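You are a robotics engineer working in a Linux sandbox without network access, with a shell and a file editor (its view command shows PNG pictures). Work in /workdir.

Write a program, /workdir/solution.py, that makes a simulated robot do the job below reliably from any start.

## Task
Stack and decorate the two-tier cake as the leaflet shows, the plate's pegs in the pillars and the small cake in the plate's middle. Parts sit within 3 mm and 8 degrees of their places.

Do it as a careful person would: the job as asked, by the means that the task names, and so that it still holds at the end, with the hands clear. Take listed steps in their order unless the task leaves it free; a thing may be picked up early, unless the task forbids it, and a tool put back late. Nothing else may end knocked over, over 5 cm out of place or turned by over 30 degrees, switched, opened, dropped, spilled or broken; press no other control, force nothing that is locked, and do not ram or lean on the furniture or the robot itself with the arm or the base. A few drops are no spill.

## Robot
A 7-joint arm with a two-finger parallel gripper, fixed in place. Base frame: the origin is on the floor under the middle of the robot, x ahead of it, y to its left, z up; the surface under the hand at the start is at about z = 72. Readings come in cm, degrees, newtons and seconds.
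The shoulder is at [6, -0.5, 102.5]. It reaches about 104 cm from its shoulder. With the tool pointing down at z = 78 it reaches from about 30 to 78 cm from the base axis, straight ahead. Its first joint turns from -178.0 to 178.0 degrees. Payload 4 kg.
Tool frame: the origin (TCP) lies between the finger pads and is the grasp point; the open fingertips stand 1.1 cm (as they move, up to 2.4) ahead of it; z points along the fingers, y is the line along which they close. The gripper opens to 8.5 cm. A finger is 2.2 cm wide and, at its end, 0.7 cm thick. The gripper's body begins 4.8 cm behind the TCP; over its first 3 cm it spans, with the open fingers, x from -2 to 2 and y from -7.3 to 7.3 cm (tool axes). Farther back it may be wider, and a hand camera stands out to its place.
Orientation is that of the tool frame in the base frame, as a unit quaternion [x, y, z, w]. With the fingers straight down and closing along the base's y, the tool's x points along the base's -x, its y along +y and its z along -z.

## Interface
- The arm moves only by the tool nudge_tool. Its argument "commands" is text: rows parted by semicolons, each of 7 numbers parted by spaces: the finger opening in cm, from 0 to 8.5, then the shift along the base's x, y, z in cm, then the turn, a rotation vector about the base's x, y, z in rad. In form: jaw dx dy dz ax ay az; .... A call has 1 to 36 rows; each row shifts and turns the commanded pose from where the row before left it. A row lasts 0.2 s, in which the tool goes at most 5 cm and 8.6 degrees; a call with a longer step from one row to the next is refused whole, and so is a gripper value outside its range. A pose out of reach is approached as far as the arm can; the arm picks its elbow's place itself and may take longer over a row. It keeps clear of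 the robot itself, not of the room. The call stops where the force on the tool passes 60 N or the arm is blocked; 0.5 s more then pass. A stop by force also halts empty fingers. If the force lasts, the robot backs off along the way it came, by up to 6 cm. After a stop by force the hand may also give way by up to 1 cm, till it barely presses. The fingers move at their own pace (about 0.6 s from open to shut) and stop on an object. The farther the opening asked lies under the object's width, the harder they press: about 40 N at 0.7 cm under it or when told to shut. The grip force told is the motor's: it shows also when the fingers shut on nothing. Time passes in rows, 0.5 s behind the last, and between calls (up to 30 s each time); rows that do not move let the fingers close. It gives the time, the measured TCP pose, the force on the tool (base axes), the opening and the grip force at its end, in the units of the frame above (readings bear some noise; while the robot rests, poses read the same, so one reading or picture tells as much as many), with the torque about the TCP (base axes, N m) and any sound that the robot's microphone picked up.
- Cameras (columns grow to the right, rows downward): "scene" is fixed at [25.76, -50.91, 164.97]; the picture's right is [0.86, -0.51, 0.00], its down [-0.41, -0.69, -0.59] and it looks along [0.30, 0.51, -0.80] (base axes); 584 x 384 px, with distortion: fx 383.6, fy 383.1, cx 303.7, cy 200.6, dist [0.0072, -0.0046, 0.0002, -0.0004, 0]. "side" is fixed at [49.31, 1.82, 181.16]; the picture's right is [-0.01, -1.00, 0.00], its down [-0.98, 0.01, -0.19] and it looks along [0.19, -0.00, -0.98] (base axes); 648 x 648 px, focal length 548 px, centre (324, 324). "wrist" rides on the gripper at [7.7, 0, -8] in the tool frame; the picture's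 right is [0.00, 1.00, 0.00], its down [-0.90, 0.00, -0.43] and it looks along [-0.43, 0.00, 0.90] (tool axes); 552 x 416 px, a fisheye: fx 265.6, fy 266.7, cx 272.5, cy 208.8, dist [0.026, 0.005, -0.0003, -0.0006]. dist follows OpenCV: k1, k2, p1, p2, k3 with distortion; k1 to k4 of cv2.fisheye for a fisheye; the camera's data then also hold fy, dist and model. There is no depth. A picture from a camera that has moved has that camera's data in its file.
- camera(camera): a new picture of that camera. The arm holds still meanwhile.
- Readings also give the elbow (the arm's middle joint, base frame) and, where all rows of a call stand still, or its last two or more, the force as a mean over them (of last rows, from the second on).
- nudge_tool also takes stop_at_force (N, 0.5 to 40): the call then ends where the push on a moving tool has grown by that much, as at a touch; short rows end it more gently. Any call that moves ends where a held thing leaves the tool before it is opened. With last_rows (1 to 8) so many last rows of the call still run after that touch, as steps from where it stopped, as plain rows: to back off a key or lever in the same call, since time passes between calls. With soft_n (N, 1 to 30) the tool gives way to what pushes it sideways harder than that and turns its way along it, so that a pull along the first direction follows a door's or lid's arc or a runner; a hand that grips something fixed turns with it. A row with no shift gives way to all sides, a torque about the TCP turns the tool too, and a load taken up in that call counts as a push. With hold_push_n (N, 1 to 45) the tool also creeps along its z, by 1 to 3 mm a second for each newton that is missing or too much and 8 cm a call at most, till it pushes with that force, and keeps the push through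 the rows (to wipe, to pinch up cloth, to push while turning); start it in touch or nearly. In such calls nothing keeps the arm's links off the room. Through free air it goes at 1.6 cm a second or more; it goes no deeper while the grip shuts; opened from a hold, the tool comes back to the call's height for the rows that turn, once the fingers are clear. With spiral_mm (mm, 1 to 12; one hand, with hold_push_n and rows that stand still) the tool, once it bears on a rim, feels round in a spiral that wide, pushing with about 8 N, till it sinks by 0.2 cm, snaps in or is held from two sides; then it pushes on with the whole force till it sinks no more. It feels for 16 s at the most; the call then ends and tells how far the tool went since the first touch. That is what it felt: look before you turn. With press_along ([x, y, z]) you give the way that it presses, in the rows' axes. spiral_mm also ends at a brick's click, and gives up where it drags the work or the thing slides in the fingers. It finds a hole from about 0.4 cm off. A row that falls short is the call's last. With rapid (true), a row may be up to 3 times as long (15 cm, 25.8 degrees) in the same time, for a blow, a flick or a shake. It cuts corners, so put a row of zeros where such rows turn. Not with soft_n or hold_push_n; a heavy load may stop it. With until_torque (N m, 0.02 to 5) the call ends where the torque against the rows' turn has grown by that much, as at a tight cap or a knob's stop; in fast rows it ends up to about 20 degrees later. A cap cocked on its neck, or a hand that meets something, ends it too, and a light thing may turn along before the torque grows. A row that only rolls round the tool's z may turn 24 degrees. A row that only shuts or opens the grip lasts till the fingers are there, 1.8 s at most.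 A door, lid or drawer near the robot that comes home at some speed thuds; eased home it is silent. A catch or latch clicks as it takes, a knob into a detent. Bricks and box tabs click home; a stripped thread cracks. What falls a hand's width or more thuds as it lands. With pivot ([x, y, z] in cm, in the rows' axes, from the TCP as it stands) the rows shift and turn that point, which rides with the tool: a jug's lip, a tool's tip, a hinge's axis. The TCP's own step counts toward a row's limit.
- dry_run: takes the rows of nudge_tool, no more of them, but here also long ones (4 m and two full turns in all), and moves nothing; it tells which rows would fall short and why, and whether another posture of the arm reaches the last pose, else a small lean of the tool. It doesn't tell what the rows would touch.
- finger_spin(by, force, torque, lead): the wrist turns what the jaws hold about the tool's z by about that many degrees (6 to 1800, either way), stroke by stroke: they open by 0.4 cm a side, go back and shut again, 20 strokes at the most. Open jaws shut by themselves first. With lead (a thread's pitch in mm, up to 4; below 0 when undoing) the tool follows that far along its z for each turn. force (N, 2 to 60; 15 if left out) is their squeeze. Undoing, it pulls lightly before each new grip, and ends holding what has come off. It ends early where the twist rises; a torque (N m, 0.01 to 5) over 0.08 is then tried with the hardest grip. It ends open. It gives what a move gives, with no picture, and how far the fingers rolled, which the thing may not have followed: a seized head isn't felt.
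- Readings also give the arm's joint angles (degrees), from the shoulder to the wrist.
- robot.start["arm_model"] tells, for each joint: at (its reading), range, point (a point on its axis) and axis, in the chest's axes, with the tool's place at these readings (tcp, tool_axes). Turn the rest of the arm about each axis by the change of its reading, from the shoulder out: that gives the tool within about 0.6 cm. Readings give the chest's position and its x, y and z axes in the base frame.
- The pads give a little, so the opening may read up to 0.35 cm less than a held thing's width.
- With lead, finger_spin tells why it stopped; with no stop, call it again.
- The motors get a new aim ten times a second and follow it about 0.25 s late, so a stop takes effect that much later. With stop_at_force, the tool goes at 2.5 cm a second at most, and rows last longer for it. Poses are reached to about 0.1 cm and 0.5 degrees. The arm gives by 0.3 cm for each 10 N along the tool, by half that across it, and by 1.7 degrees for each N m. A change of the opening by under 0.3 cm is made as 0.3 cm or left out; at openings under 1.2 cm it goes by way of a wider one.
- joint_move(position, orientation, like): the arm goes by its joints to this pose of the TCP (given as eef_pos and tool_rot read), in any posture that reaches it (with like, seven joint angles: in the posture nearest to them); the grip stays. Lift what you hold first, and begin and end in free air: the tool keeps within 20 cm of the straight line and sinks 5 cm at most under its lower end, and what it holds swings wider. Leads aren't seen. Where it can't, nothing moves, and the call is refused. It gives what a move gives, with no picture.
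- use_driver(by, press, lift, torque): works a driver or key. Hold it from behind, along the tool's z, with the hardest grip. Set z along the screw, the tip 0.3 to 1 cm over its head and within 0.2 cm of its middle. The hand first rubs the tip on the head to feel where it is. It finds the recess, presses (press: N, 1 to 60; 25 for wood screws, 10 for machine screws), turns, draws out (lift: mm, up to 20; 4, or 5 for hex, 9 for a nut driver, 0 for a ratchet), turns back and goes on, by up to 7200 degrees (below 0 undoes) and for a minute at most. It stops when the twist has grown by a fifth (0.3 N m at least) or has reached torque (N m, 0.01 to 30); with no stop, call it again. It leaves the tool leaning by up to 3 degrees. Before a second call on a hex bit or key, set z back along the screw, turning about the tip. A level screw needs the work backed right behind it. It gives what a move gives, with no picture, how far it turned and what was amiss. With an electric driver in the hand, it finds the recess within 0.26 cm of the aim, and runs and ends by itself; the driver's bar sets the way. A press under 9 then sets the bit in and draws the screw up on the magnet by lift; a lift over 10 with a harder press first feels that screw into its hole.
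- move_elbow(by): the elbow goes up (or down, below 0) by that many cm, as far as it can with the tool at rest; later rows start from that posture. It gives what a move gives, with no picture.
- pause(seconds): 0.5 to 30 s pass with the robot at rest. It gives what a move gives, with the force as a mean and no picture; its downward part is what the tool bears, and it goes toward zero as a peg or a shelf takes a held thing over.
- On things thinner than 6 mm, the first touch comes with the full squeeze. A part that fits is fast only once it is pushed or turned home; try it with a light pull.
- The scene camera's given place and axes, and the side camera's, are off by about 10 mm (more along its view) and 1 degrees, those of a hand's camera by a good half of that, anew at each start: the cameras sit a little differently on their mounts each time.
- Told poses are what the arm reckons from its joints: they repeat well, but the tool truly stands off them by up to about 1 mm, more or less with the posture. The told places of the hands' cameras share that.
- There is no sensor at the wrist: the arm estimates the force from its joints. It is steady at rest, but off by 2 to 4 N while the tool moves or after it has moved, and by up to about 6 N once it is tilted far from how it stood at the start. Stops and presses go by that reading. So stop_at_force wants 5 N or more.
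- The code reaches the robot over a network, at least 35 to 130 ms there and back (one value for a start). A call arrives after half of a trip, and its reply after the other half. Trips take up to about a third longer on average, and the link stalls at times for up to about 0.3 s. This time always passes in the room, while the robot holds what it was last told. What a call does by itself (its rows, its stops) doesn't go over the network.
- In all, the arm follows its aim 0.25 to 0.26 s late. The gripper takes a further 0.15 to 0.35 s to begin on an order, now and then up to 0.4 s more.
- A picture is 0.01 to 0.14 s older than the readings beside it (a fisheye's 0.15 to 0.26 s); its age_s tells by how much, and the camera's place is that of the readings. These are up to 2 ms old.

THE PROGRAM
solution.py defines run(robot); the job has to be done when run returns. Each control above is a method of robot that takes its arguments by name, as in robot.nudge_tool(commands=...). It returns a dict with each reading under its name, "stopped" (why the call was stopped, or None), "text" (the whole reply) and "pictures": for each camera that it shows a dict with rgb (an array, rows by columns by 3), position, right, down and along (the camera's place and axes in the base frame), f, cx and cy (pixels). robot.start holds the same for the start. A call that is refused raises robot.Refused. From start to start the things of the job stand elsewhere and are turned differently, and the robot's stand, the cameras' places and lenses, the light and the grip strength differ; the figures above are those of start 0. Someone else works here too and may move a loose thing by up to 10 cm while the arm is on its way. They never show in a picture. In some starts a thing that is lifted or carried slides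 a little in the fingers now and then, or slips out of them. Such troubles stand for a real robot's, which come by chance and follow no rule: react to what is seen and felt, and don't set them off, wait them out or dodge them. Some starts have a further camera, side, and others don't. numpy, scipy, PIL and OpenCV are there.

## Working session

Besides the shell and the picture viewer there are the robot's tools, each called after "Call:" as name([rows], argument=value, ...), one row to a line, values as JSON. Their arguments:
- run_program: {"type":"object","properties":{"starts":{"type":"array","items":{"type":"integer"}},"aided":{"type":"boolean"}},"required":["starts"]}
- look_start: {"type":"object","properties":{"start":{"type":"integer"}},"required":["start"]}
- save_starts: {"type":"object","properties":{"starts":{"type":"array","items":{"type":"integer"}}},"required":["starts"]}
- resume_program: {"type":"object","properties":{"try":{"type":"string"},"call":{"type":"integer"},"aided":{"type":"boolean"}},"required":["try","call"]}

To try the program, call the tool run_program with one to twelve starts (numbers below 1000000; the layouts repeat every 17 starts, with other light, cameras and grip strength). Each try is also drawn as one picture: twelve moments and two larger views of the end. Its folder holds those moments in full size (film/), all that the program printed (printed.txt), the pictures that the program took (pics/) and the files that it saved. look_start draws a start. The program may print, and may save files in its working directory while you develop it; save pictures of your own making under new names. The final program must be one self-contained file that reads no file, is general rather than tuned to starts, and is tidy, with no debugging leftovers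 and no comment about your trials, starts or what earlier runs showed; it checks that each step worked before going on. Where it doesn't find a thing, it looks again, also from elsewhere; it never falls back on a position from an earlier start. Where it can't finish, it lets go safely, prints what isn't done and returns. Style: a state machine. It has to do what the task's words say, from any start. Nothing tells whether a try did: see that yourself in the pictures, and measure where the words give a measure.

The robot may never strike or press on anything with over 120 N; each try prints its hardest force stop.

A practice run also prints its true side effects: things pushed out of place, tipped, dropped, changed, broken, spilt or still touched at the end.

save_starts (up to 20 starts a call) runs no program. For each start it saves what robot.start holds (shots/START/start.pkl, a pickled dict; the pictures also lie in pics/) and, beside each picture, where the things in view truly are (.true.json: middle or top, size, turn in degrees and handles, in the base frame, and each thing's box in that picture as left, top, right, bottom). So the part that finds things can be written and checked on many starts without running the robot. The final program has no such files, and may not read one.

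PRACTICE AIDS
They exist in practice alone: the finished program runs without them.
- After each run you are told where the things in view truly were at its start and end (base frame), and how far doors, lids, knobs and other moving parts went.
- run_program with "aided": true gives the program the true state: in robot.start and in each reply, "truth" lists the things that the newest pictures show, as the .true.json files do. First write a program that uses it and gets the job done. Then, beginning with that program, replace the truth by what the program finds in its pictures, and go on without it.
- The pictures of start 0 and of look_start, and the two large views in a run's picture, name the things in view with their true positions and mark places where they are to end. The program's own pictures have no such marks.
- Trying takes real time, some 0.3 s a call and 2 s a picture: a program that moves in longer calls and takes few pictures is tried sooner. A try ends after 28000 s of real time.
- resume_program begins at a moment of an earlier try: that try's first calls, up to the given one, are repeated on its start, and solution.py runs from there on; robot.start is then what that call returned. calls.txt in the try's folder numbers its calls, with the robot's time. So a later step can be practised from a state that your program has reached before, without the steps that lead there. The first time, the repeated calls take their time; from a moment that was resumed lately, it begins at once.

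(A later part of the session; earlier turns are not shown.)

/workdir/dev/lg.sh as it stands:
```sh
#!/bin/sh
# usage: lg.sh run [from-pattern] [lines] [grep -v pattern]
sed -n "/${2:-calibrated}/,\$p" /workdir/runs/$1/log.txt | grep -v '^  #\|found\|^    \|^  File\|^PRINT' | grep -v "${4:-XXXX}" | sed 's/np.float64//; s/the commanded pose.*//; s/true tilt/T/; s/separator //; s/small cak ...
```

```bash
cd /workdir; ls runs/030_start4; du -sh runs/030_start4; sh dev/lg.sh 030_start14 "== take small" 120 "dots pic\|NOT flat" | cut -c1-150
```

```text
calls.txt
film
film.png
pics
printed.txt
solution.py
36M	runs/030_start4
== take small [40.43 -37.16 75.77] call 460 pic 65
fit small pics [65, 66] shares [0.88 0.99] moved [-0.08 -0.06 -0.04] turn 1.7 at [40.35 -37.21 75.73] tilt 1 err [-0.05 -0.01 0.13] T 0 yaw -153.0
fit small pics [65, 66, 67] shares [0.88 0.98 0.84] moved [0.02 -0. 0.04] turn 0.7 at [40.39 -37.22 75.69] tilt 1 err [-0.01 -0.02 0.09] T 0 yaw -153.
see ahead 2.64 gap 8.53/0.5 [-1.7 -1.6 -1.8] at [47.86 -28.15 75.65] tilt 0 err [-0.14 -0.05 0.05] T 0 yaw -151.0
hold small [2.64 -0.08 0.9] z [-0. 0. -1.] x [0.65 0.76 0.] at [47.86 -28.15 75.65] tilt 0 err [-0.14 -0.05 0.05] T 0 yaw -151.0 my yaw 0.0
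see ahead 2.66 gap 8.53/1.3 [-2.3 -0.5 1.8] at [48.37 -27.63 75.65] tilt 0 err [-0.13 -0.03 0.05] T 0 yaw -151.0
see ahead 2.56 gap 8.53/1.7 [-5.3 -2.4 0.7] at [48.65 -27.16 75.65] tilt 0 err [-0.15 -0.06 0.05] T 0 yaw -152.0
see ahead 2.23 gap 8.57/2.2 [-4.5 -3.2 0.2] at [48.76 -26.98 75.65] tilt 0 err [-0.24 -0.08 -0.05] T 0 yaw -154.0
see ahead 1.52 gap 8.57/2.2 [-7.4 -2.4 -0.7] at [49.17 -26.63 75.65] tilt 0 err [-0.33 -0.03 -0.05] T 0 yaw -160.0
see ahead 0.98 gap 8.57/2.2 [-8.1 -2. 1.4] at [49.26 -26.58 75.65] tilt 0 err [-0.34 -0.08 -0.05] T 1 yaw -164.0
see ahead -0.08 gap 8.53/1.7 [-3.6 -4.1 -0.1] at [49.28 -26.81 75.65] tilt 0 err [-0.22 -0.01 -0.05] T 0 yaw -168.0
see ahead -0.18 gap 8.53/1.7 [-0.5 0.4 -2.4] at [48.54 -27.6 75.65] tilt 0 err [-0.26 -0.1 -0.15] T 0 yaw -168.0
hold small [-0.16 -0.07 0.92] z [0. 0. -1.] x [0.65 0.76 0.01] at [48.54 -27.6 75.65] tilt 0 err [-0.26 -0.1 -0.15] T 0 yaw -168.0 my yaw 0.0
== measure small [48.54 -27.6 75.65] call 504 pic 76
see ahead 0.18 gap 7.99/3.6 [-2. -0.3 -1.1] at [48.66 -27.42 81.9] tilt 0 err [-0.04 0.18 0.2] T 1 yaw -168.0
hold small [0.19 -0.02 0.87] z [0. 0. -1.] x [0.65 0.76 0.01] at [48.66 -27.42 81.9] tilt 0 err [-0.04 0.18 0.2] T 1 yaw -168.0 my yaw -0.0
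== put small [48.66 -27.42 81.9] call 506 pic 77
glide 3 0.12 [51.86 -7.78 93.78] z [0.01 -0. -1.] x [0.71 0.71 0.] q [-10. 27. -1. 93. 1. 60. 54.]
see ahead 0.20 gap 7.99/4.0 [-0.7 -1.9 -2.6] at [52. -7.63 92.91] tilt 0 err [0. 0.17 0.21] T 0 yaw -172.0
hold small [0.21 -0.01 0.87] z [0. 0. -1.] x [0.65 0.76 0.01] at [52. -7.63 92.91] tilt 0 err [0. 0.17 0.21] T 0 yaw -172.0 my yaw -4.5
see ahead -0.01 gap 8.57/1.9 [-1.2 -0.6 1.9] at [51.9 -7.73 89.9] tilt 0 err [-0.1 0.07 0.1] T 0 yaw -172.0
see ahead 0.20 gap 8.57/0.4 [-0.9 0. -0.6] at [50.42 -9.21 89.9] tilt 0 err [-0.08 0.09 0.1] T 0 yaw -173.0
see ahead 0.78 gap 8.57/0.6 [-2.1 -1.7 1.7] at [50.66 -8.92 89.9] tilt 0 err [-0.14 -0.02 0.1] T 0 yaw -174.0
see ahead 1.40 gap 8.57/0.9 [-1.7 -2. 0.] at [50.63 -8.91 89.9] tilt 0 err [-0.07 -0.01 0.1] T 0 yaw -174.0
see ahead 1.73 gap 8.57/0.4 [-2.4 -1.1 -1.4] at [50.52 -9.07 89.9] tilt 0 err [-0.08 0.03 0.1] T 0 yaw -174.0
see ahead 3.80 gap 8.53/0.0 [-1.3 -0.5 0.6] at [51.73 -7.93 89.9] tilt 0 err [-0.07 -0.03 0.1] T 0 yaw -174.0
== check small [51.73 -7.93 89.9] call 563 pic 84
fit plate pics [84] shares [0.77] moved [0.46 0.15 0.03] turn 0.0 at [52.47 -7.45 86.53] tilt 0 err [-0.03 0.05 0.13] T 0 yaw 92.0
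see ahead 3.03 gap 8.53/0.1 [-2.8 -0.4 1.] at [51.74 -7.92 89.9] tilt 0 err [-0.06 -0.02 0.1] T 0 yaw -174.0
see ahead 2.89 gap 8.57/0.3 [-1.9 -1.3 0.] at [52.01 -7.56 89.9] tilt 0 err [-0.09 0.04 0.1] T 0 yaw -173.0
see ahead 2.82 gap 8.53/0.2 [-1.2 -0.1 0.6] at [52.41 -7.4 89.9] tilt 0 err [-0.09 0. 0.1] T 0 yaw -173.0
fit plate pics [87] shares [1.] moved [0.18 0.09 -0.01] turn 0.0 at [52.65 -7.36 86.49] tilt 0 err [0.05 0.04 0.09] T 0 yaw 92.0
see ahead 3.15 gap 8.53/0.0 [-1.5 -1.3 1.6] at [52.43 -7.37 89.9] tilt 0 err [-0.07 0.03 0.1] T 0 yaw -173.0
see ahead 2.95 gap 8.53/0.1 [-3.6 -0.2 1.6] at [52.41 -7.4 89.9] tilt 0 err [-0.09 -0. 0.1] T 0 yaw -173.0
see ahead 2.95 gap 8.53/0.2 [-3.5 -1.1 0.7] at [52.56 -7.31 89.9] tilt 0 err [-0.14 -0.01 0.1] T 0 yaw -173.0
see ahead 2.94 gap 8.53/0.4 [-3.8 -0.2 1.6] at [52.68 -7.33 89.9] tilt 0 err [-0.12 -0.03 0.1] T 0 yaw -173.0
fit plate pics [91] shares [1.] moved [0.02 0. 0.02] turn 0.0 at [52.66 -7.35 86.52] tilt 0 err [-0.04 0.05 0.12] T 0 yaw 92.0
see ahead 3.00 gap 8.53/0.0 [-2.5 -0.9 2.5] at [52.73 -7.29 89.9] tilt 0 err [-0.07 0.01 0.1] T 0 yaw -173.0
== take wreath [59.17 -31.38 73.6] call 606 pic 92
fit wreath pics [92, 93] shares [0.16 0.11] moved [0.12 0.01 0.04] turn 0.7 at [59.29 -31.37 73.64] tilt 0 err [-0.61 -0.17 0.04] T 0 yaw -44.0
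SETBACK the wreath is not where it was
== recover wreath [59.17 -31.38 73.6] call 616 pic 94
== survey wreath [59.17 -31.38 73.6] call 617 pic 94
fit large cake pics [96, 97, 99, 98] shares [0.5 0.55 0.45 0.49] moved [-0.07 0.04 0.33] turn 0.1 at [52.58 -7.31 77.21] tilt 0 err [-0.02 0.09 0.41] 
== take wreath [59.85 -31.11 73.61] call 647 pic 100
fit wreath pics [100, 101] shares [0.98 1.] moved [0. -0.02 -0.02] turn 0.9 at [59.85 -31.13 73.59] tilt 0 err [-0.05 0.07 -0.01] T 0 yaw -44.0
plan wreath [59.85 -31.13 73.6] True (0.8, 90, 7.1, (0.43))
fit wreath pics [100, 101, 102] shares [0.98 1. 1.] moved [0. 0. -0.01] turn 0.1 at [59.85 -31.13 73.59] tilt 0 err [-0.05 0.07 -0.01] T 0 yaw -44.0
creep left 0.05 (4,-4,3) (1,3,-6) (3,2,3) [-0.8 -2.6 2.4] None
pinch True 5.47 20.5
hold wreath [-0.01 -0.03 1.76] z [0. 0. -1.] x [-0. -1. -0.] at [59.85 -31.14 73.6] tilt 0 err [-0.05 0.06 -0.] T 0 yaw -44.0 my yaw 27.4
== measure wreath [59.85 -31.14 73.6] call 668 pic 103
fit wreath pics [103] shares [0.98] moved [-0.04 -0.03 0.07] turn 0.4 at [61.17 -36.13 80.04] tilt 0 err [-0.03 -0.03 0.04] T 0 yaw -45.0
hold wreath [-0.01 0.03 1.69] z [-0. -0. -1.] x [0. -1. 0.] at [61.17 -36.13 80.04] tilt 0 err [-0.03 -0.03 0.04] T 0 yaw -45.0 my yaw 27.2
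== put wreath [59.85 -31.14 73.6] call 672 pic 104
drift 0.0
creep left 0.06 (-1,1,1) (-5,-3,1) (1,5,3) [-1.8 -0.8 1.] None
drift 0.0
== check wreath [52.73 -7.29 93.15] call 688 pic 106
fit wreath pics [106, 107] shares [0.98 0.99] moved [0.11 -0.01 -0.07] turn 0.9 at [52.84 -7.3 93.08] tilt 1 err [0.04 0. -0.02] T 0 yaw 3.0
SETBACK no heart is seen
== recover wreath [52.84 -7.3 93.15] call 696 pic 108
== survey wreath [52.84 -7.3 93.15] call 697 pic 108
fit large cake pics [110, 111, 108, 109] shares [0.73 0.6 0.41 0.41] moved [-0. -0.01 0.27] turn 0.1 at [52.65 -7.35 77.16] tilt 0 err [0.05 0.05 0.36
== take heart [64.77 -21.65 77.02] call 723 pic 114
fit heart pics [114, 115] shares [0.62 0.83] moved [0.11 0. -0.18] turn 1.2 at [64.88 -21.64 76.84] tilt 1 err [0.08 0.06 -0.06] T 0 yaw -89.0
plan heart [64.88 -21.64 76.84] True (6.25, 50, 5.7, (1.71))
fit heart pics [114, 115, 116] shares [0.67 0.81 0.89] moved [-0.01 0. -0.02] turn 0.5 at [64.87 -21.64 76.82] tilt 1 err [0.07 0.06 -0.08] T 0 yaw -8
creep left 0.11 (-3,-8,3) (2,-1,-3) (2,-3,11) [-2.7 -2. 2.3] None
pinch True 4.11 28.9
hold heart [-1.16 0.02 3.18] z [0.64 -0. -0.77] x [-0. -1. 0.] at [64.87 -21.64 76.82] tilt 1 err [0.07 0.06 -0.08] T 0 yaw -89.0 my yaw 90.6
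== measure heart [64.87 -21.64 76.82] call 745 pic 117
fit heart pics [117] shares [0.95] moved [0. 0.01 0.23] turn 0.3 at [58.32 -27.23 80.31] tilt 0 err [0.02 -0.03 0.21] T 0 yaw -89.0
hold heart [-1.01 0. 3.01] z [0.64 -0. -0.77] x [-0. -1. -0.] at [58.32 -27.23 80.31] tilt 0 err [0.02 -0.03 0.21] T 0 yaw -89.0 my yaw 90.9
== put heart [64.87 -21.64 76.82] call 749 pic 118
drift 1.4
creep left 1.68 (5,1,-8) (-9,6,10) (3,-5,4) (3,2,28) [-3. -1.1 2.7] stopped in row 8: the force on
SETBACK the heart does not go in
== recover heart [64.87 -21.64 76.82] call 765 pic 119
== measure heart [64.87 -21.64 76.82] call 767 pic 119
fit heart pics [119] shares [0.87] moved [-0.07 -0.02 -0.03] turn 1.0 at [57.57 8.7 80.08] tilt 1 err [-0.03 0.1 0.08] T 3 yaw -89.0
hold heart [-1.09 0.02 2.99] z [0.64 -0.02 -0.77] x [-0.01 -1. 0.01] at [57.57 8.7 80.08] tilt 1 err [-0.03 0.1 0.08] T 3 yaw -89.0 my yaw 90.4
== put heart [64.87 -21.64 76.82] call 774 pic 120
drift 1.0
creep left 0.03 (-6,6,-1) (-1,2,3) (2,1,7) (5,0,-4) (-7,-4,-4) (0,1,-2) [-3.7 -1.6 2.8] None
drift 1.0
== check heart [52.73 -7.29 94.2] call 796 pic 122
fit heart pics [122, 123] shares [0.61 0.76] moved [0.06 -0.18 0.02] turn 1.1 at [52.8 -7.47 94.22] tilt 1 err [-0. -0.07 0.02] T 0 yaw -89.0
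u 38.426669392 calls 807 pics 124
```

```bash
cd /workdir && ls && wc -l src/*.py dev/*.py && cat src/90_job.py
```

```text
__pycache__
dev
pics
runs
shots
solution.py
src
start0
v
   140 src/10_geometry.py
   326 src/20_arm.py
   116 src/30_camera.py
   123 src/40_parts.py
   113 src/50_sight.py
   172 src/55_search.py
    56 src/58_calibration.py
   261 src/60_scene.py
    40 src/65_handler.py
   219 src/70_pincher.py
   141 src/74_plate.py
   167 src/78_fork.py
    97 src/90_job.py
    22 dev/cam.py
    53 dev/collect.py
    48 dev/ds.py
    23 dev/e1.py
     5 dev/ed.py
    54 dev/hooks.py
    19 dev/lay.py
     8 dev/lay2.py
   120 dev/lib0.py
    11 dev/mont.py
    21 dev/rp.py
    43 dev/spy.py
    11 dev/t1.py
     9 dev/t2.py
    41 dev/t_cal.py
    28 dev/t_cal2.py
     7 dev/t_drift.py
    17 dev/t_fit.py
    15 dev/t_heart.py
     6 dev/t_kin.py
    39 dev/t_plan.py
    23 dev/t_plan2.py
    18 dev/t_search.py
    38 dev/t_shape.py
    19 dev/tr.py
  2669 total


# ---------------------------------------------------------------------- the job

class Job:
    """The state machine: each state does its work and gives the next state, or None at the end."""
    ORDER = (ROSE, PILLAR, PLATE, SMALL, WREATH, HEART)
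    PATIENCE = 8        # setbacks in a row after which the job is given up

    def __init__(self, robot):
        self.robot = robot
        self.arm, self.scene = Arm(robot), Scene()
        self.eyes = Eyes(self.arm, self.scene)
        tools = self.arm, self.scene, self.eyes
        self.handlers = dict.fromkeys(self.ORDER, Pincher(*tools)) | {PLATE: PlateTongs(*tools), SMALL: CakeFork(*tools)}
        self.part, self.to_place = None, True       # the part at hand, and whether it goes to its place or aside
        self.setbacks = self.attempts = 0

    @property
    def handler(self):
        return self.handlers[self.part.kind]

    def missing(self):
        """The kinds of parts that are not all placed, in the leaflet's order."""
        return [kind for kind in self.ORDER if len(self.scene.placed(kind)) < self.scene.WANTED[kind]]

    def run(self):
        state = self.survey
        while state:
            try:
                state = state()
            except (Setback, self.robot.Refused) as trouble:
                print(f'Setback: {trouble}.')
                self.setbacks += 1
                state = self.recover if self.setbacks < self.PATIENCE else self.give_up

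    def survey(self):
        self.eyes.survey()
        return self.choose

    def choose(self):
        """Choose the next part by the leaflet, or one that is in its way."""
        if not self.missing():
            return self.finish
        kind = self.missing()[0]
        if not self.scene.loose(kind):
            raise Setback(f'no {kind.name} is seen')
        part = self.handlers[kind].easiest(self.scene.loose(kind))
        blockers = self.handlers[kind].blockers(part)
        self.part, self.to_place = (blockers[0], False) if blockers else (part, True)
        return self.take

    def take(self):
        self.attempts = 0
        self.handler.take(self.part, self.to_place)
        return self.measure

    def measure(self):
        """Find how the part sits in the hand."""
        self.attempts += 1
        self.handler.measure()
        return self.put if self.to_place else self.park

    def put(self):
        return self.check if self.handler.put() else self.park

    def park(self):
        """Lay the part aside, to take it anew later."""
        self.handler.park()
        self.setbacks += self.to_place
        return self.choose if self.setbacks < self.PATIENCE else self.give_up

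    def check(self):
        self.handler.check(self.part)
        self.setbacks = 0
        return self.choose

    def recover(self):
        """Get the hand into free air; then go on with the part if it is still held, else look again."""
        way_out, self.arm.way_out = self.arm.way_out, None
        if way_out:
            self.arm.line(way_out, 4)
        if self.scene.held:
            if self.handler.holds():
                return self.measure if self.attempts < 4 else self.park
            self.handler.forget()
        return self.survey

    def give_up(self):
        print('Not done: ' + ', '.join(kind.name for kind in self.missing()) + '.')

    def finish(self):
        print('The cake is stacked and decorated.')


def run(robot):
    Job(robot).run()
```

```bash
cd /workdir && cat src/78_fork.py src/65_handler.py
```

```text
class CakeFork(Handler):
    """Handles the small cake, which is soft and a little wider than the open jaws.

    The open fingers, pointing down, push it like a fork and slide up to its widest place when a holder stops it.
    They get off it by squeezing it lightly and drawing back while it recovers.
    """
    HEIGHT = 3.6                            # of the TCP over the cake's foot
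    CLEAR, TOUCH, DEEP = 5.0, 3.15, 0.5     # from the TCP to the cake's axis
    STOP = 6.5                              # from a holder to the axis of the cake that touches it
    SQUEEZE = (8.2, 7.9)

    def _tool(self, foot, azimuth, behind):
        return Pose(foot + self.HEIGHT * UP - behind * heading(azimuth), axes(-UP, heading(azimuth)))

    def _see(self, part, view=None):
        """Follow the cake by the hole in its top; gives how far ahead of the TCP its axis is."""
        offset = dot_offsets(view or self.eyes.look(), part.top[None], 3.0)[0]
        if np.isnan(offset[0]):
            raise Setback('the small cake is not seen between the fingers')
        part.pose = part.pose.moved(offset)
        return (part.pose.p - self.arm.pose.p) @ self.arm.pose.x

    def _lane(self, part):
        """The best way to push the cake to a holder: the tool's track and the loose parts on it."""
        scene, lanes = self.scene, []
        foot = level(part.pose.p) + BOARD_TOP * UP
        others = [other for other in scene.parts if not other.placed and other is not part]
        for holder in scene.holders:
            azimuth = azimuth_of(holder.pose.p - foot)
            stop = holder.pose.p - self.STOP * heading(azimuth)
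            start, end = self._tool(foot, azimuth, self.CLEAR), self._tool(stop, azimuth, self.DEEP)
            track = [start.moved(7 * UP), start, start.towards(end, 0.5), end, end.moved(8 * UP)]
            swept = [start.towards(end, share) for share in np.linspace(0, 1, 16)]
            cakes = [Pose(point) for point in np.linspace(foot, stop, 16)]

            def room(solids):
                return min(hand_clearance(solids, swept, hand_balls(JAW_OPEN)).min(),
                           hand_clearance(solids, cakes[1:], SMALL.balls(Pose())).min())

            blockers = [other for other in others if room(other.kind.solids(other.pose)) < 0.4]
            if room(scene.things(part, holder, *others)) > 0:
                cost = self.arm.strain([track], scene.room())[0][0] + norm(stop - foot) / 15 + 3 * len(blockers)
                lanes += [(cost, track, blockers)] * bool(np.isfinite(cost))
        if not lanes:
            raise Setback('the small cake cannot be pushed to a holder')
        return min(lanes, key=lambda lane: lane[0])[1:]

    def blockers(self, part):
        return self._lane(part)[1]

    def take(self, part, to_place):
        arm, scene = self.arm, self.scene
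        views = self.eyes.locate(part)
        track, blockers = self._lane(part)
        if blockers:
            raise Setback('something lies in the way of the small cake')
        arm.set_jaw(JAW_OPEN)
        arm.travel(track, scene.solids())
        self._confirm_still_there(part, views)
        _, start, _, end, _ = self._lane(part)[0]
        arm.line(start, 8)
        arm.line(end.moved(-self.TOUCH * end.x), 3)
        part.pose = Pose(level(arm.pose.p) + self.TOUCH * end.x + BOARD_TOP * UP)
        ahead = self._see(part)
        self._holding(part, arm.pose.inverse() * part.pose)
        arm.way_out = None
        for _ in range(10):
            if ahead < self.DEEP + 0.15:
                break
            arm.line(arm.aim.moved(min(0.7, ahead - self.DEEP + 0.1) * end.x), 1.3)
            ahead = self._see(part)
        arm.line(arm.aim.moved(-0.5 * end.x), 1.3)
        if self._see(part) > self.DEEP + 0.6:
            self.let_go()
            raise Setback('the fingers do not get round the small cake')
        self._holding(part, arm.pose.inverse() * part.pose)
        for opening in self.SQUEEZE:
            arm.set_jaw(opening)
        arm.way_out = arm.pose.moved(6 * UP)
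        arm.line(arm.pose.moved(3 * UP), 2.5)
        arm.line(arm.way_out, 6)

    def holds(self):
        return not np.isnan(dot_offsets(self.eyes.look(), (self.arm.pose * self.hold)([SMALL.height * UP]), 1.5)[0, 0])

    def measure(self):
        part = self.scene.held
        part.pose = self.arm.pose * self.hold
        self._see(part)
        self._holding(part, self.arm.pose.inverse() * part.pose)

    def _set_down(self, feet):
        """Carry the cake to the easiest of some places and lower it there; False if none can be reached."""
        arm, scene, part = self.arm, self.scene, self.scene.held
        tools = [Pose(foot - R @ self.hold.p, R) for foot in feet
                 for R in (axes(-UP, heading(azimuth)) for azimuth in range(0, 360, 15))]
        tracks = [[tool.moved(3 * UP), tool, tool.moved(-6 * tool.x)] for tool in tools]
        costs = arm.rate(tracks, scene.solids(part), hand_balls(JAW_OPEN), 0.5, 1.5)
        index = arm.glide_to_best(tracks, costs + [norm(arm.pose.turn_to(tool)) for tool in tools], scene.solids())
        if index is None:
            return False
        foot = tools[index](self.hold.p)
        self.measure()
        arm.line(Pose(foot - tools[index].R @ self.hold.p - 0.1 * UP, tools[index].R), 1.5)
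        part.pose = Pose(foot)
        self.let_go()
        return True

    def put(self):
        part = self.scene.held
        part.placed = self._set_down([self.scene.seats(SMALL)[0].p])
        return part.placed

    def park(self):
        if not self._set_down(self.scene.free_spots(4)):
            raise Setback('the small cake cannot be set down')

    def let_go(self):
        arm, part = self.arm, self.scene.held
        home, way = part.pose.p, unit(level(arm.pose.x))
        arm.way_out = None
        arm.set_jaw(JAW_OPEN)
        ahead = self._see(part)
        for _ in range(8):
            if ahead > self.TOUCH:
                break
            arm.line(arm.aim.moved(np.clip((home - part.pose.p) @ way + 0.5, 0, 3) * way), 1.5)
            for opening in (*self.SQUEEZE, 7.6):
                arm.set_jaw(opening)
            arm.rows([(JAW_OPEN, -3 * way, np.zeros(3))])
            ahead = self._see(part)
        else:
            raise Setback('the fingers do not come off the small cake')
        self.forget()
        arm.line(arm.aim.moved(min(ahead - self.CLEAR, 0) * way), 3)
        arm.line(arm.aim.moved(4 * UP), 8)

    def check(self, part):
        """Measure the cake against the plate's rim and push it to the middle."""
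        arm, scene, eyes, plate = self.arm, self.scene, self.eyes, self.scene.base_of(SMALL)
        for _ in range(5):
            view = eyes.look_at(part.top, 14, ignore=[part])
            pose, shares = fit(PLATE, plate.pose, [view], np.array([0.5, 0.5, 0.05, 0.1, 0.1, 0.001]))
            scene.move_tower(scene.large.pose.moved(level(pose.p - plate.pose.p)))
            self._see(part, view)
            miss = level(plate.pose.p - part.pose.p)
            if norm(miss) < 0.12:
                return
            self._push(part, miss)
        raise Setback('the small cake is not in the middle of the plate')

    def _push(self, part, shift):
        arm, azimuth, way = self.arm, azimuth_of(shift), unit(shift)
        goal, start = part.pose.p + shift, self._tool(part.pose.p, azimuth, self.CLEAR)
        arm.travel([start.moved(5 * UP), start, start.moved(shift + 3 * way)], self.scene.solids())
        arm.line(start, 6)
        arm.line(self._tool(goal, azimuth, self.TOUCH + 0.1), 1.5)
        for _ in range(8):
            ahead = self._see(part)
            left = (goal - part.pose.p) @ way
            if left < 0.04 or ahead < 2.2:
                break
            arm.line(arm.aim.moved(max(left, 0.1) * way), 1)
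        arm.line(arm.aim.moved(-2 * way), 3)
        arm.line(arm.aim.moved(5 * UP), 8)


# ---------------------------------------------------------------------- handling

class Handler:
    """What all ways of handling share. Each one can take, measure, put, park and let go of its parts."""

    def __init__(self, arm, scene, eyes):
        self.arm, self.scene, self.eyes = arm, scene, eyes
        self.hold = None        # the held part's pose in the tool's frame

    def easiest(self, parts):
        return parts[0]

    def blockers(self, part):
        """The loose parts that have to be moved aside before this one can be taken."""
        return []

    def holds(self):
        self.arm.rest()
        return self.arm.grips()

    def _holding(self, part, hold):
        self.scene.held, self.hold, self.arm.load = part, hold, part.kind.balls(hold)

    def forget(self):
        """Note that the hand is empty."""
        self.scene.held, self.hold, self.arm.load = None, None, np.zeros((0, 4))

    def _confirm_still_there(self, part, views):
        if not self.eyes.refit(part, views + [self.eyes.look()]):
            raise Setback(f'the {part.kind.name} has moved')

    def check(self, part):
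        """See that a part which has just been put sits in its place."""
        pose = self.eyes.measure_placed(part)
        if pose is None or norm(part.kind.middle(pose) - part.middle) > 0.5 or angle_between(pose.z, UP) > 9:
            part.pose, part.placed = pose or part.pose, False
            raise Setback(f'the {part.kind.name} does not sit in its place')
        part.pose = part.pose.moved(level(part.kind.middle(pose) - part.middle))
```

```bash
cd /workdir && cat src/20_arm.py
```

```text
# ---------------------------------------------------------------------- the arm

JAW_OPEN = 8.5
PAD_HALF_WIDTH = 1.1
PAD_THICKNESS = 0.75
CAMERA_SEAT = np.array([7.7, 0.0, -8.0])


def fingertip(gap):
    """How far the fingertips stand ahead of the TCP at an opening."""
    return math.sqrt(5.75 ** 2 - (gap / 2 - 0.57) ** 2) - 3.3


def finger_balls(gap):
    """Balls (x, y, z, radius; tool frame) that fill both fingers."""
    tip, y = fingertip(gap), gap / 2
    balls = [(x, y + out, tip, 0.0) for x in (-1.1, 1.1) for out in (0, PAD_THICKNESS)]
    balls += [(x, y + 0.38, tip - back, 0.38) for x in (-0.75, 0, 0.75) for back in (0.38, 1.1, 1.9, 2.7, 3.4)]
    elbow = 5.2 + 0.15 * gap
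    for x in (-0.7, 0.7):
        balls += [(x, y + 1.0, tip - 3.0, 0.6), (x, y + 1.6, tip - 4.2, 0.8), (x, y + 2.4, tip - 5.1, 0.7),
                  (x, (y + 2.4 + elbow) / 2, (tip - 11.9) / 2, 0.8), (x, elbow, -6.8, 0.8), (x, 4.6, -8.4, 0.9),
                  (1.8 * x, y + 0.9, tip - 4.6, 0.6), (1.8 * x, y / 2 + 1.1, (tip - 10.6) / 2, 0.6)]
    balls = np.array(balls)
    return np.vstack([balls, balls * [1, -1, 1, 1]])


def hand_balls(gap):
    """Balls that fill the fingers, the palm, the camera and the wrist."""
    palm = [(0, y, -6.8, 2.0) for y in (-2, 0, 2)] + [(0, 0, z, 4.0) for z in (-11.5, -14)]
    camera = [(7.7, y, -9, 2.2) for y in (-1, 1)] + [(5, 0, -11, 2.0)]
    wrist = [(0, 0, z, 4.8) for z in np.arange(-18, -32, -3.25)]
    return np.vstack([finger_balls(gap), palm, camera, wrist])


def hand_clearance(solids, poses, balls):
    """For each tool pose, the clearance of balls that ride with the tool."""
    p, R = np.array([pose.p for pose in poses]), np.array([pose.R for pose in poses])
    return clearance(solids, balls[:, :3] @ R.transpose(0, 2, 1) + p[:, None], balls[:, 3])


def level_way(start, goal, rise=0.0, long_way=False, count=11):
    """Poses up from one pose, across and down to another, on which a level x axis stays level."""
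    turn = wrap(azimuth_of(goal.x) - azimuth_of(start.x))
    turn -= long_way * math.copysign(360, turn)
    first, last = (pose.moved((max(start.p[2], goal.p[2]) + rise - pose.p[2]) * UP) for pose in (start, goal))
    unturned = last.turned(spin(UP, -turn), last.p)
    across = [first.towards(unturned, share) for share in np.linspace(0, 1, count)]
    across = [pose.turned(spin(UP, share * turn), pose.p) for pose, share in zip(across, np.linspace(0, 1, count))]
    return [start, start.towards(first, 0.5), *across, last.towards(goal, 0.5), goal]


class Kinematics:
    """Forward and inverse kinematics of the shoulder-elbow-wrist arm (radians)."""

    def __init__(self, start):
        model, chest = start['arm_model'], np.array(start['chest position'], float)
        self.zero, self.limits = np.radians(model['at']), np.radians(model['range'])
        self.points, self.axes = np.array(model['point']) + chest, unit(model['axis'])
        self.tool = Pose(np.array(model['tcp']) + chest, Rotation.from_quat(start['tool_rot']).as_matrix())
        self.shoulder = np.append(self.points[0, :2], self.points[1, 2])
        self.lengths = norm(np.diff([*self.points[1::2], self.tool.p], axis=0))

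    def forward(self, q):
        """Tool positions and rotations, joint points and joint axes for rows of joint angles."""
        R, t = np.tile(np.eye(3), (len(q), 1, 1)), np.zeros((len(q), 3))
        points, joint_axes = [], []
        for point, axis, angle in zip(self.points, self.axes, (q - self.zero).T):
            points.append(R @ point + t)
            joint_axes.append(R @ axis)
            R = R @ Rotation.from_rotvec(angle[:, None] * axis).as_matrix()
            t = points[-1] - R @ point
        return R @ self.tool.p + t, R @ self.tool.R, np.stack(points, 1), np.stack(joint_axes, 1)

    def pose(self, q):
        p, R = self.forward(q[None])[:2]
        return Pose(p[0], R[0])

    def postures(self, poses):
        """Rough joint angles [pose, variant] for some elbow swivels and both wrist flips, and their strain."""
        p, R = np.array([pose.p for pose in poses]), np.array([pose.R for pose in poses])
        upper, fore, hand = self.lengths
        reach = p - hand * R[:, :, 2] - self.shoulder
        span, along = norm(reach), unit(reach)
        rise = unit(UP - along * along[:, 2:])
        lead = (span ** 2 + upper ** 2 - fore ** 2) / (2 * span)
        bulge = np.sqrt(np.maximum(upper ** 2 - lead ** 2, 0))
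        angles, strains = [], []
        for swivel in np.radians([0, -20, 20, -40, 40]):
            elbow = along * lead[:, None] + bulge[:, None] * (math.cos(swivel) * rise
                                                              + math.sin(swivel) * np.cross(along, rise))
            q1 = np.arctan2(elbow[:, 1], elbow[:, 0])
            q2 = np.arccos(np.clip(elbow[:, 2] / upper, -1, 1))
            link = Rotation.from_euler('ZY', np.column_stack([q1, q2]))
            forearm = link.inv().apply(unit(reach - elbow))
            q3, q4 = np.arctan2(forearm[:, 1], forearm[:, 0]), np.arccos(np.clip(forearm[:, 2], -1, 1))
            link = link * Rotation.from_euler('ZY', np.column_stack([q3, q4]))
            W = link.inv().as_matrix() @ (R * [-1, -1, 1])
            for flip in (1, -1):
                q5 = np.arctan2(flip * W[:, 1, 2], flip * W[:, 0, 2])
                q6 = flip * np.arccos(np.clip(W[:, 2, 2], -1, 1))
                q7 = np.arctan2(flip * W[:, 2, 1], -flip * W[:, 2, 0])
                q = np.column_stack([q1, q2, -q3, q4, -q5, q6, -q7])
                room = np.degrees(np.minimum(q - self.limits[:, 0], self.limits[:, 1] - q))
                room[:, 5] = np.minimum(room[:, 5], np.degrees(np.abs(q6)) - 8)
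                strain = (np.maximum(1 - room / [30, 30, 30, 20, 50, 15, 40], 0) ** 2).sum(1)
                strain += 1.5 * swivel ** 2 + 0.1 * q5 ** 2 + 0.02 * q7 ** 2
                angles.append(q)
                strains.append(np.where((room.min(1) > 2) & (span < upper + fore - 0.2), strain, np.inf))
        return np.stack(angles, 1), np.stack(strains, 1)

    def exact(self, q, pose):
        """The joint angles next to q that put the tool at the pose."""
        for _ in range(8):
            p, R, points, joint_axes = (value[0] for value in self.forward(q[None]))
            error = np.append(pose.p - p, 30 * Pose(p, R).turn_to(pose))
            jacobian = np.vstack([np.cross(joint_axes, p - points).T, 30 * joint_axes.T])
            q = q + jacobian.T @ np.linalg.solve(jacobian @ jacobian.T + 3 * np.eye(6), error)
        return q

    def body(self, q, balls):
        """Centres and radii of the balls on the tool and along the forearm, for rows of joint angles."""
        p, R, points, _ = self.forward(q)
        share = np.linspace(0, 1, 7)[:, None]
        forearm = points[:, 3, None] * (1 - share) + points[:, 5, None] * share
        centres = np.concatenate([balls[:, :3] @ R.transpose(0, 2, 1) + p[:, None], forearm], 1)
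        return centres, np.append(balls[:, 3], np.full(len(share), 5.5))


class Arm:
    """Moves the tool and keeps the latest readings."""

    def __init__(self, robot):
        self.robot = robot
        self.kinematics = Kinematics(robot.start)
        self.jaw = JAW_OPEN
        self.load = np.zeros((0, 4))
        self._read(robot.start)
        self.aim = self.pose
        self.way_out = None     # the pose in free air from which the work at hand began

    def _read(self, reply):
        self.pose = Pose(reply['eef_pos'], Rotation.from_quat(reply['tool_rot']).as_matrix())
        self.q = np.radians(reply['joint angles'])
        self.gap, self.squeeze = reply['finger_gap'], reply['gripper_force']
        self.force = np.array(reply['contact_force'], float)
        self.stopped = reply['stopped']

    def balls(self):
        return np.vstack([hand_balls(self.gap), self.load])

    def rows(self, rows, **options):
        """Run rows of (opening, shift, turn) in one call."""
        text = '; '.join(' '.join(f'{value:.4f}' for value in (jaw, *shift, *turn)) for jaw, shift, turn in rows)
        self._read(self.robot.nudge_tool(commands=text, **options))
        for self.jaw, shift, turn in rows:
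            self.aim = Pose(self.aim.p + shift, Rotation.from_rotvec(turn).as_matrix() @ self.aim.R)
        if self.stopped or not self.is_at(self.aim, 0.6, 3):
            self.aim = self.pose

    def is_at(self, pose, within, degrees):
        return norm(pose.p - self.pose.p) < within and np.degrees(norm(self.pose.turn_to(pose))) < degrees

    def set_jaw(self, opening):
        self.rows([(min(max(opening, 0.0), JAW_OPEN), np.zeros(3), np.zeros(3))])

    def pinch(self, width, press):
        """Shut the fingers on a rigid part, press cm under its width; True if they have met it."""
        for deeper in (0, 0.3):
            self.set_jaw(width - press - deeper)
            self.rest()
            if self.squeeze > 4:
                break
        return self.squeeze > 4 and width - 0.6 < self.gap < width + 0.7

    def grips(self):
        return self.squeeze > 4 and self.gap > 0.25

    def rest(self):
        """Stand still until the arm has settled."""
        self._read(self.robot.pause(seconds=0.5))

    def _stride(self, goal, speed, **options):
        shift, turn = goal.p - self.aim.p, self.aim.turn_to(goal)
        count = max(1, math.ceil(max(norm(shift) / (0.2 * speed), np.degrees(norm(turn)) / min(8, 0.8 * speed))))
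        self.rows([(self.jaw, shift / count, turn / count)] * min(count, 36), **options)
        return count <= 36

    def line(self, goal, speed=20.0):
        """Move straight to a pose at a speed in cm/s."""
        misses = 0
        while misses < 3:
            if self.is_at(goal, 0.02, 0.1):
                return
            if self._stride(goal, speed) and self.is_at(goal, 0.45, 2):
                return
            if self.stopped and 'held thing' not in self.stopped:
                break
            misses += self.aim is self.pose
        raise Setback(f'the tool did not get to its goal ({self.stopped or "out of reach"})')

    def feel(self, goal, speed, force):
        """Move slowly to a pose; True if something was touched on the way."""
        while not (self._stride(goal, speed, stop_at_force=force) or self.stopped):
            pass
        return bool(self.stopped)

    def creep(self, goals, point, speed, force=6.0):
        """Feel through some poses, steering a point (tool frame) by its readings; gives how far short it ends."""
        for goal in goals:
            if self.feel(self.aim.moved(goal(point) - self.pose(point)), speed, force):
                break
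        return norm(goals[-1](point) - self.pose(point))

    def lower(self, goal, point, heights, speed=0.35):
        """Creep down through some heights over a pose."""
        return self.creep([goal.moved(height * UP) for height in heights], point, speed)

    def strain(self, tracks, solids, onward=False):
        """For each track (poses to pass on straight moves) the strain of the easiest posture, and how it begins.

        With onward, the tracks begin where the arm stands, in the posture that it has.
        """
        q, strain = self.kinematics.postures([pose for track in tracks for pose in track])
        able = np.isfinite(strain)
        if able.any():
            clear = clearance(solids, *self.kinematics.body(q[able], np.zeros((0, 4))))
            strain[able] += np.where(clear > 0.5, np.maximum(1 - clear / 5, 0), np.inf)
        q = q.reshape(len(tracks), -1, *q.shape[1:])
        strain = strain.reshape(q.shape[:3]).max(1)
        strain[np.abs(np.diff(q, axis=1)).max((1, 3), initial=0) > 1.2] = np.inf
        change = norm(q[:, 0] - self.q)
        strain += np.where(change < 2.2, 0, np.inf) if onward else 0.03 * change
        best, index = strain.argmin(1), np.arange(len(tracks))
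        return strain[index, best], q[index, 0, best]

    def rate(self, tracks, solids, balls, least, ample, onward=False):
        """The cost of each track: its strain, plus more the less room the balls on the tool have."""
        clear = hand_clearance(solids, [pose for track in tracks for pose in track], balls).reshape(len(tracks), -1).min(1)
        costs = np.where(clear > least, 2 * np.maximum((ample - clear) / (ample - least), 0) ** 2, np.inf)
        free = np.flatnonzero(np.isfinite(costs))
        if len(free):
            costs[free] += self.strain([tracks[index] for index in free], solids, onward)[0]
        return costs

    def travel_to_best(self, tracks, costs, solids):
        """Go to the beginning of the cheapest track that can be got to; gives its index."""
        for index in cheapest(costs, 6):
            way = self._way(tracks[index], solids)
            if way:
                self.way_out = None
                for start, end in zip(way, way[1:]):
                    self._swing(start, end, tracks[index][0] if end is way[-1] else self.kinematics.pose(end))
                self.line(tracks[index][0])
                self.way_out = tracks[index][0]
                return index
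        raise Setback('there is no clear way to a pose')

    def glide_to_best(self, tracks, costs, solids, speed=10.0):
        """Like travel_to_best, but on straight moves that keep the tool's x axis level; None if there is no way."""
        for index in cheapest(costs, 12):
            rises = np.repeat((0, 5, 11, 18), 2)
            ways = [level_way(self.pose, tracks[index][0], rise, number % 2) for number, rise in enumerate(rises)]
            effort = self.rate(ways, solids, self.balls(), 1.2, 2.5, True) + rises / 10 + np.tile((0, 1), 4)
            effort += self.strain([way + tracks[index] for way in ways], solids, True)[0]
            for best in cheapest(effort, 1):
                self.way_out = None
                for pose in ways[best][1:]:
                    self.line(pose, speed)
                self.way_out = tracks[index][0]
                return index
        return None

    def travel(self, track, solids):
        self.travel_to_best([track], [0.0], solids)

    def _way(self, track, solids):
        """The postures to pass, by the joints, on the lowest clear way to a track; None if there is none."""
        goal = track[0]
        strain, rough = self.strain([track], solids)
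        if not np.isfinite(strain[0]):
            return None
        last = self.kinematics.exact(rough[0], goal)
        if self._is_clear([self.q, last], solids):
            return [self.q, last]
        for rise, pull in sorted(itertools.product((4, 8, 13, 19, 26), (0, 8, 16)), key=sum):
            height = max(self.pose.p[2], goal.p[2]) + rise
            over = [self.kinematics.exact(q, pose.moved(UP * (height - pose.p[2]) - pull * unit(level(pose.p))))
                    for q, pose in ((self.q, self.pose), (last, goal))]
            if self._is_clear([self.q, *over, last], solids):
                return [self.q, *over, last]
        return None

    def _is_clear(self, way, solids):
        q = np.vstack([np.linspace(a, b, 2 + int(np.abs(b - a).max() / 0.04)) for a, b in zip(way, way[1:])])
        limits = self.kinematics.limits
        if (np.array(way[1:]) < limits[:, 0]).any() or (np.array(way[1:]) > limits[:, 1]).any():
            return False
        centres, radii = self.kinematics.body(q, self.balls())
        clear = clearance(solids, centres, radii)
        wanted = np.minimum(2.5, np.minimum(*(clear[end] - 0.3 + 0.3 * norm(centres - centres[end]).max(1)
                                              for end in (0, -1))))
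        return bool((clear >= wanted).all())

    def _swing(self, start, end, pose, depth=0):
        """Go by the joints from one posture to the next, in halves where the robot would take a detour."""
        track = self.kinematics.forward(np.linspace(start, end, 9))[0]
        direct = (norm(track - np.linspace(track[0], track[-1], 9)).max() < 14
                  and track[:, 2].min() > min(track[0, 2], track[-1, 2]) - 3)
        if direct:
            try:
                self._read(self.robot.joint_move(position=pose.p.tolist(), like=np.degrees(end).tolist(),
                                                 orientation=Rotation.from_matrix(pose.R).as_quat().tolist()))
                self.aim = self.pose
            except self.robot.Refused:
                direct = False
        if not direct:
            if depth >= 3:
                raise Setback('the arm refuses a move')
            middle = (start + end) / 2
            self._swing(start, middle, self.kinematics.pose(middle), depth + 1)
            self._swing(middle, end, pose, depth + 1)
        elif not self.is_at(pose, 2.0, 6):
            raise Setback(f'the arm stopped on its way ({self.stopped})')
```

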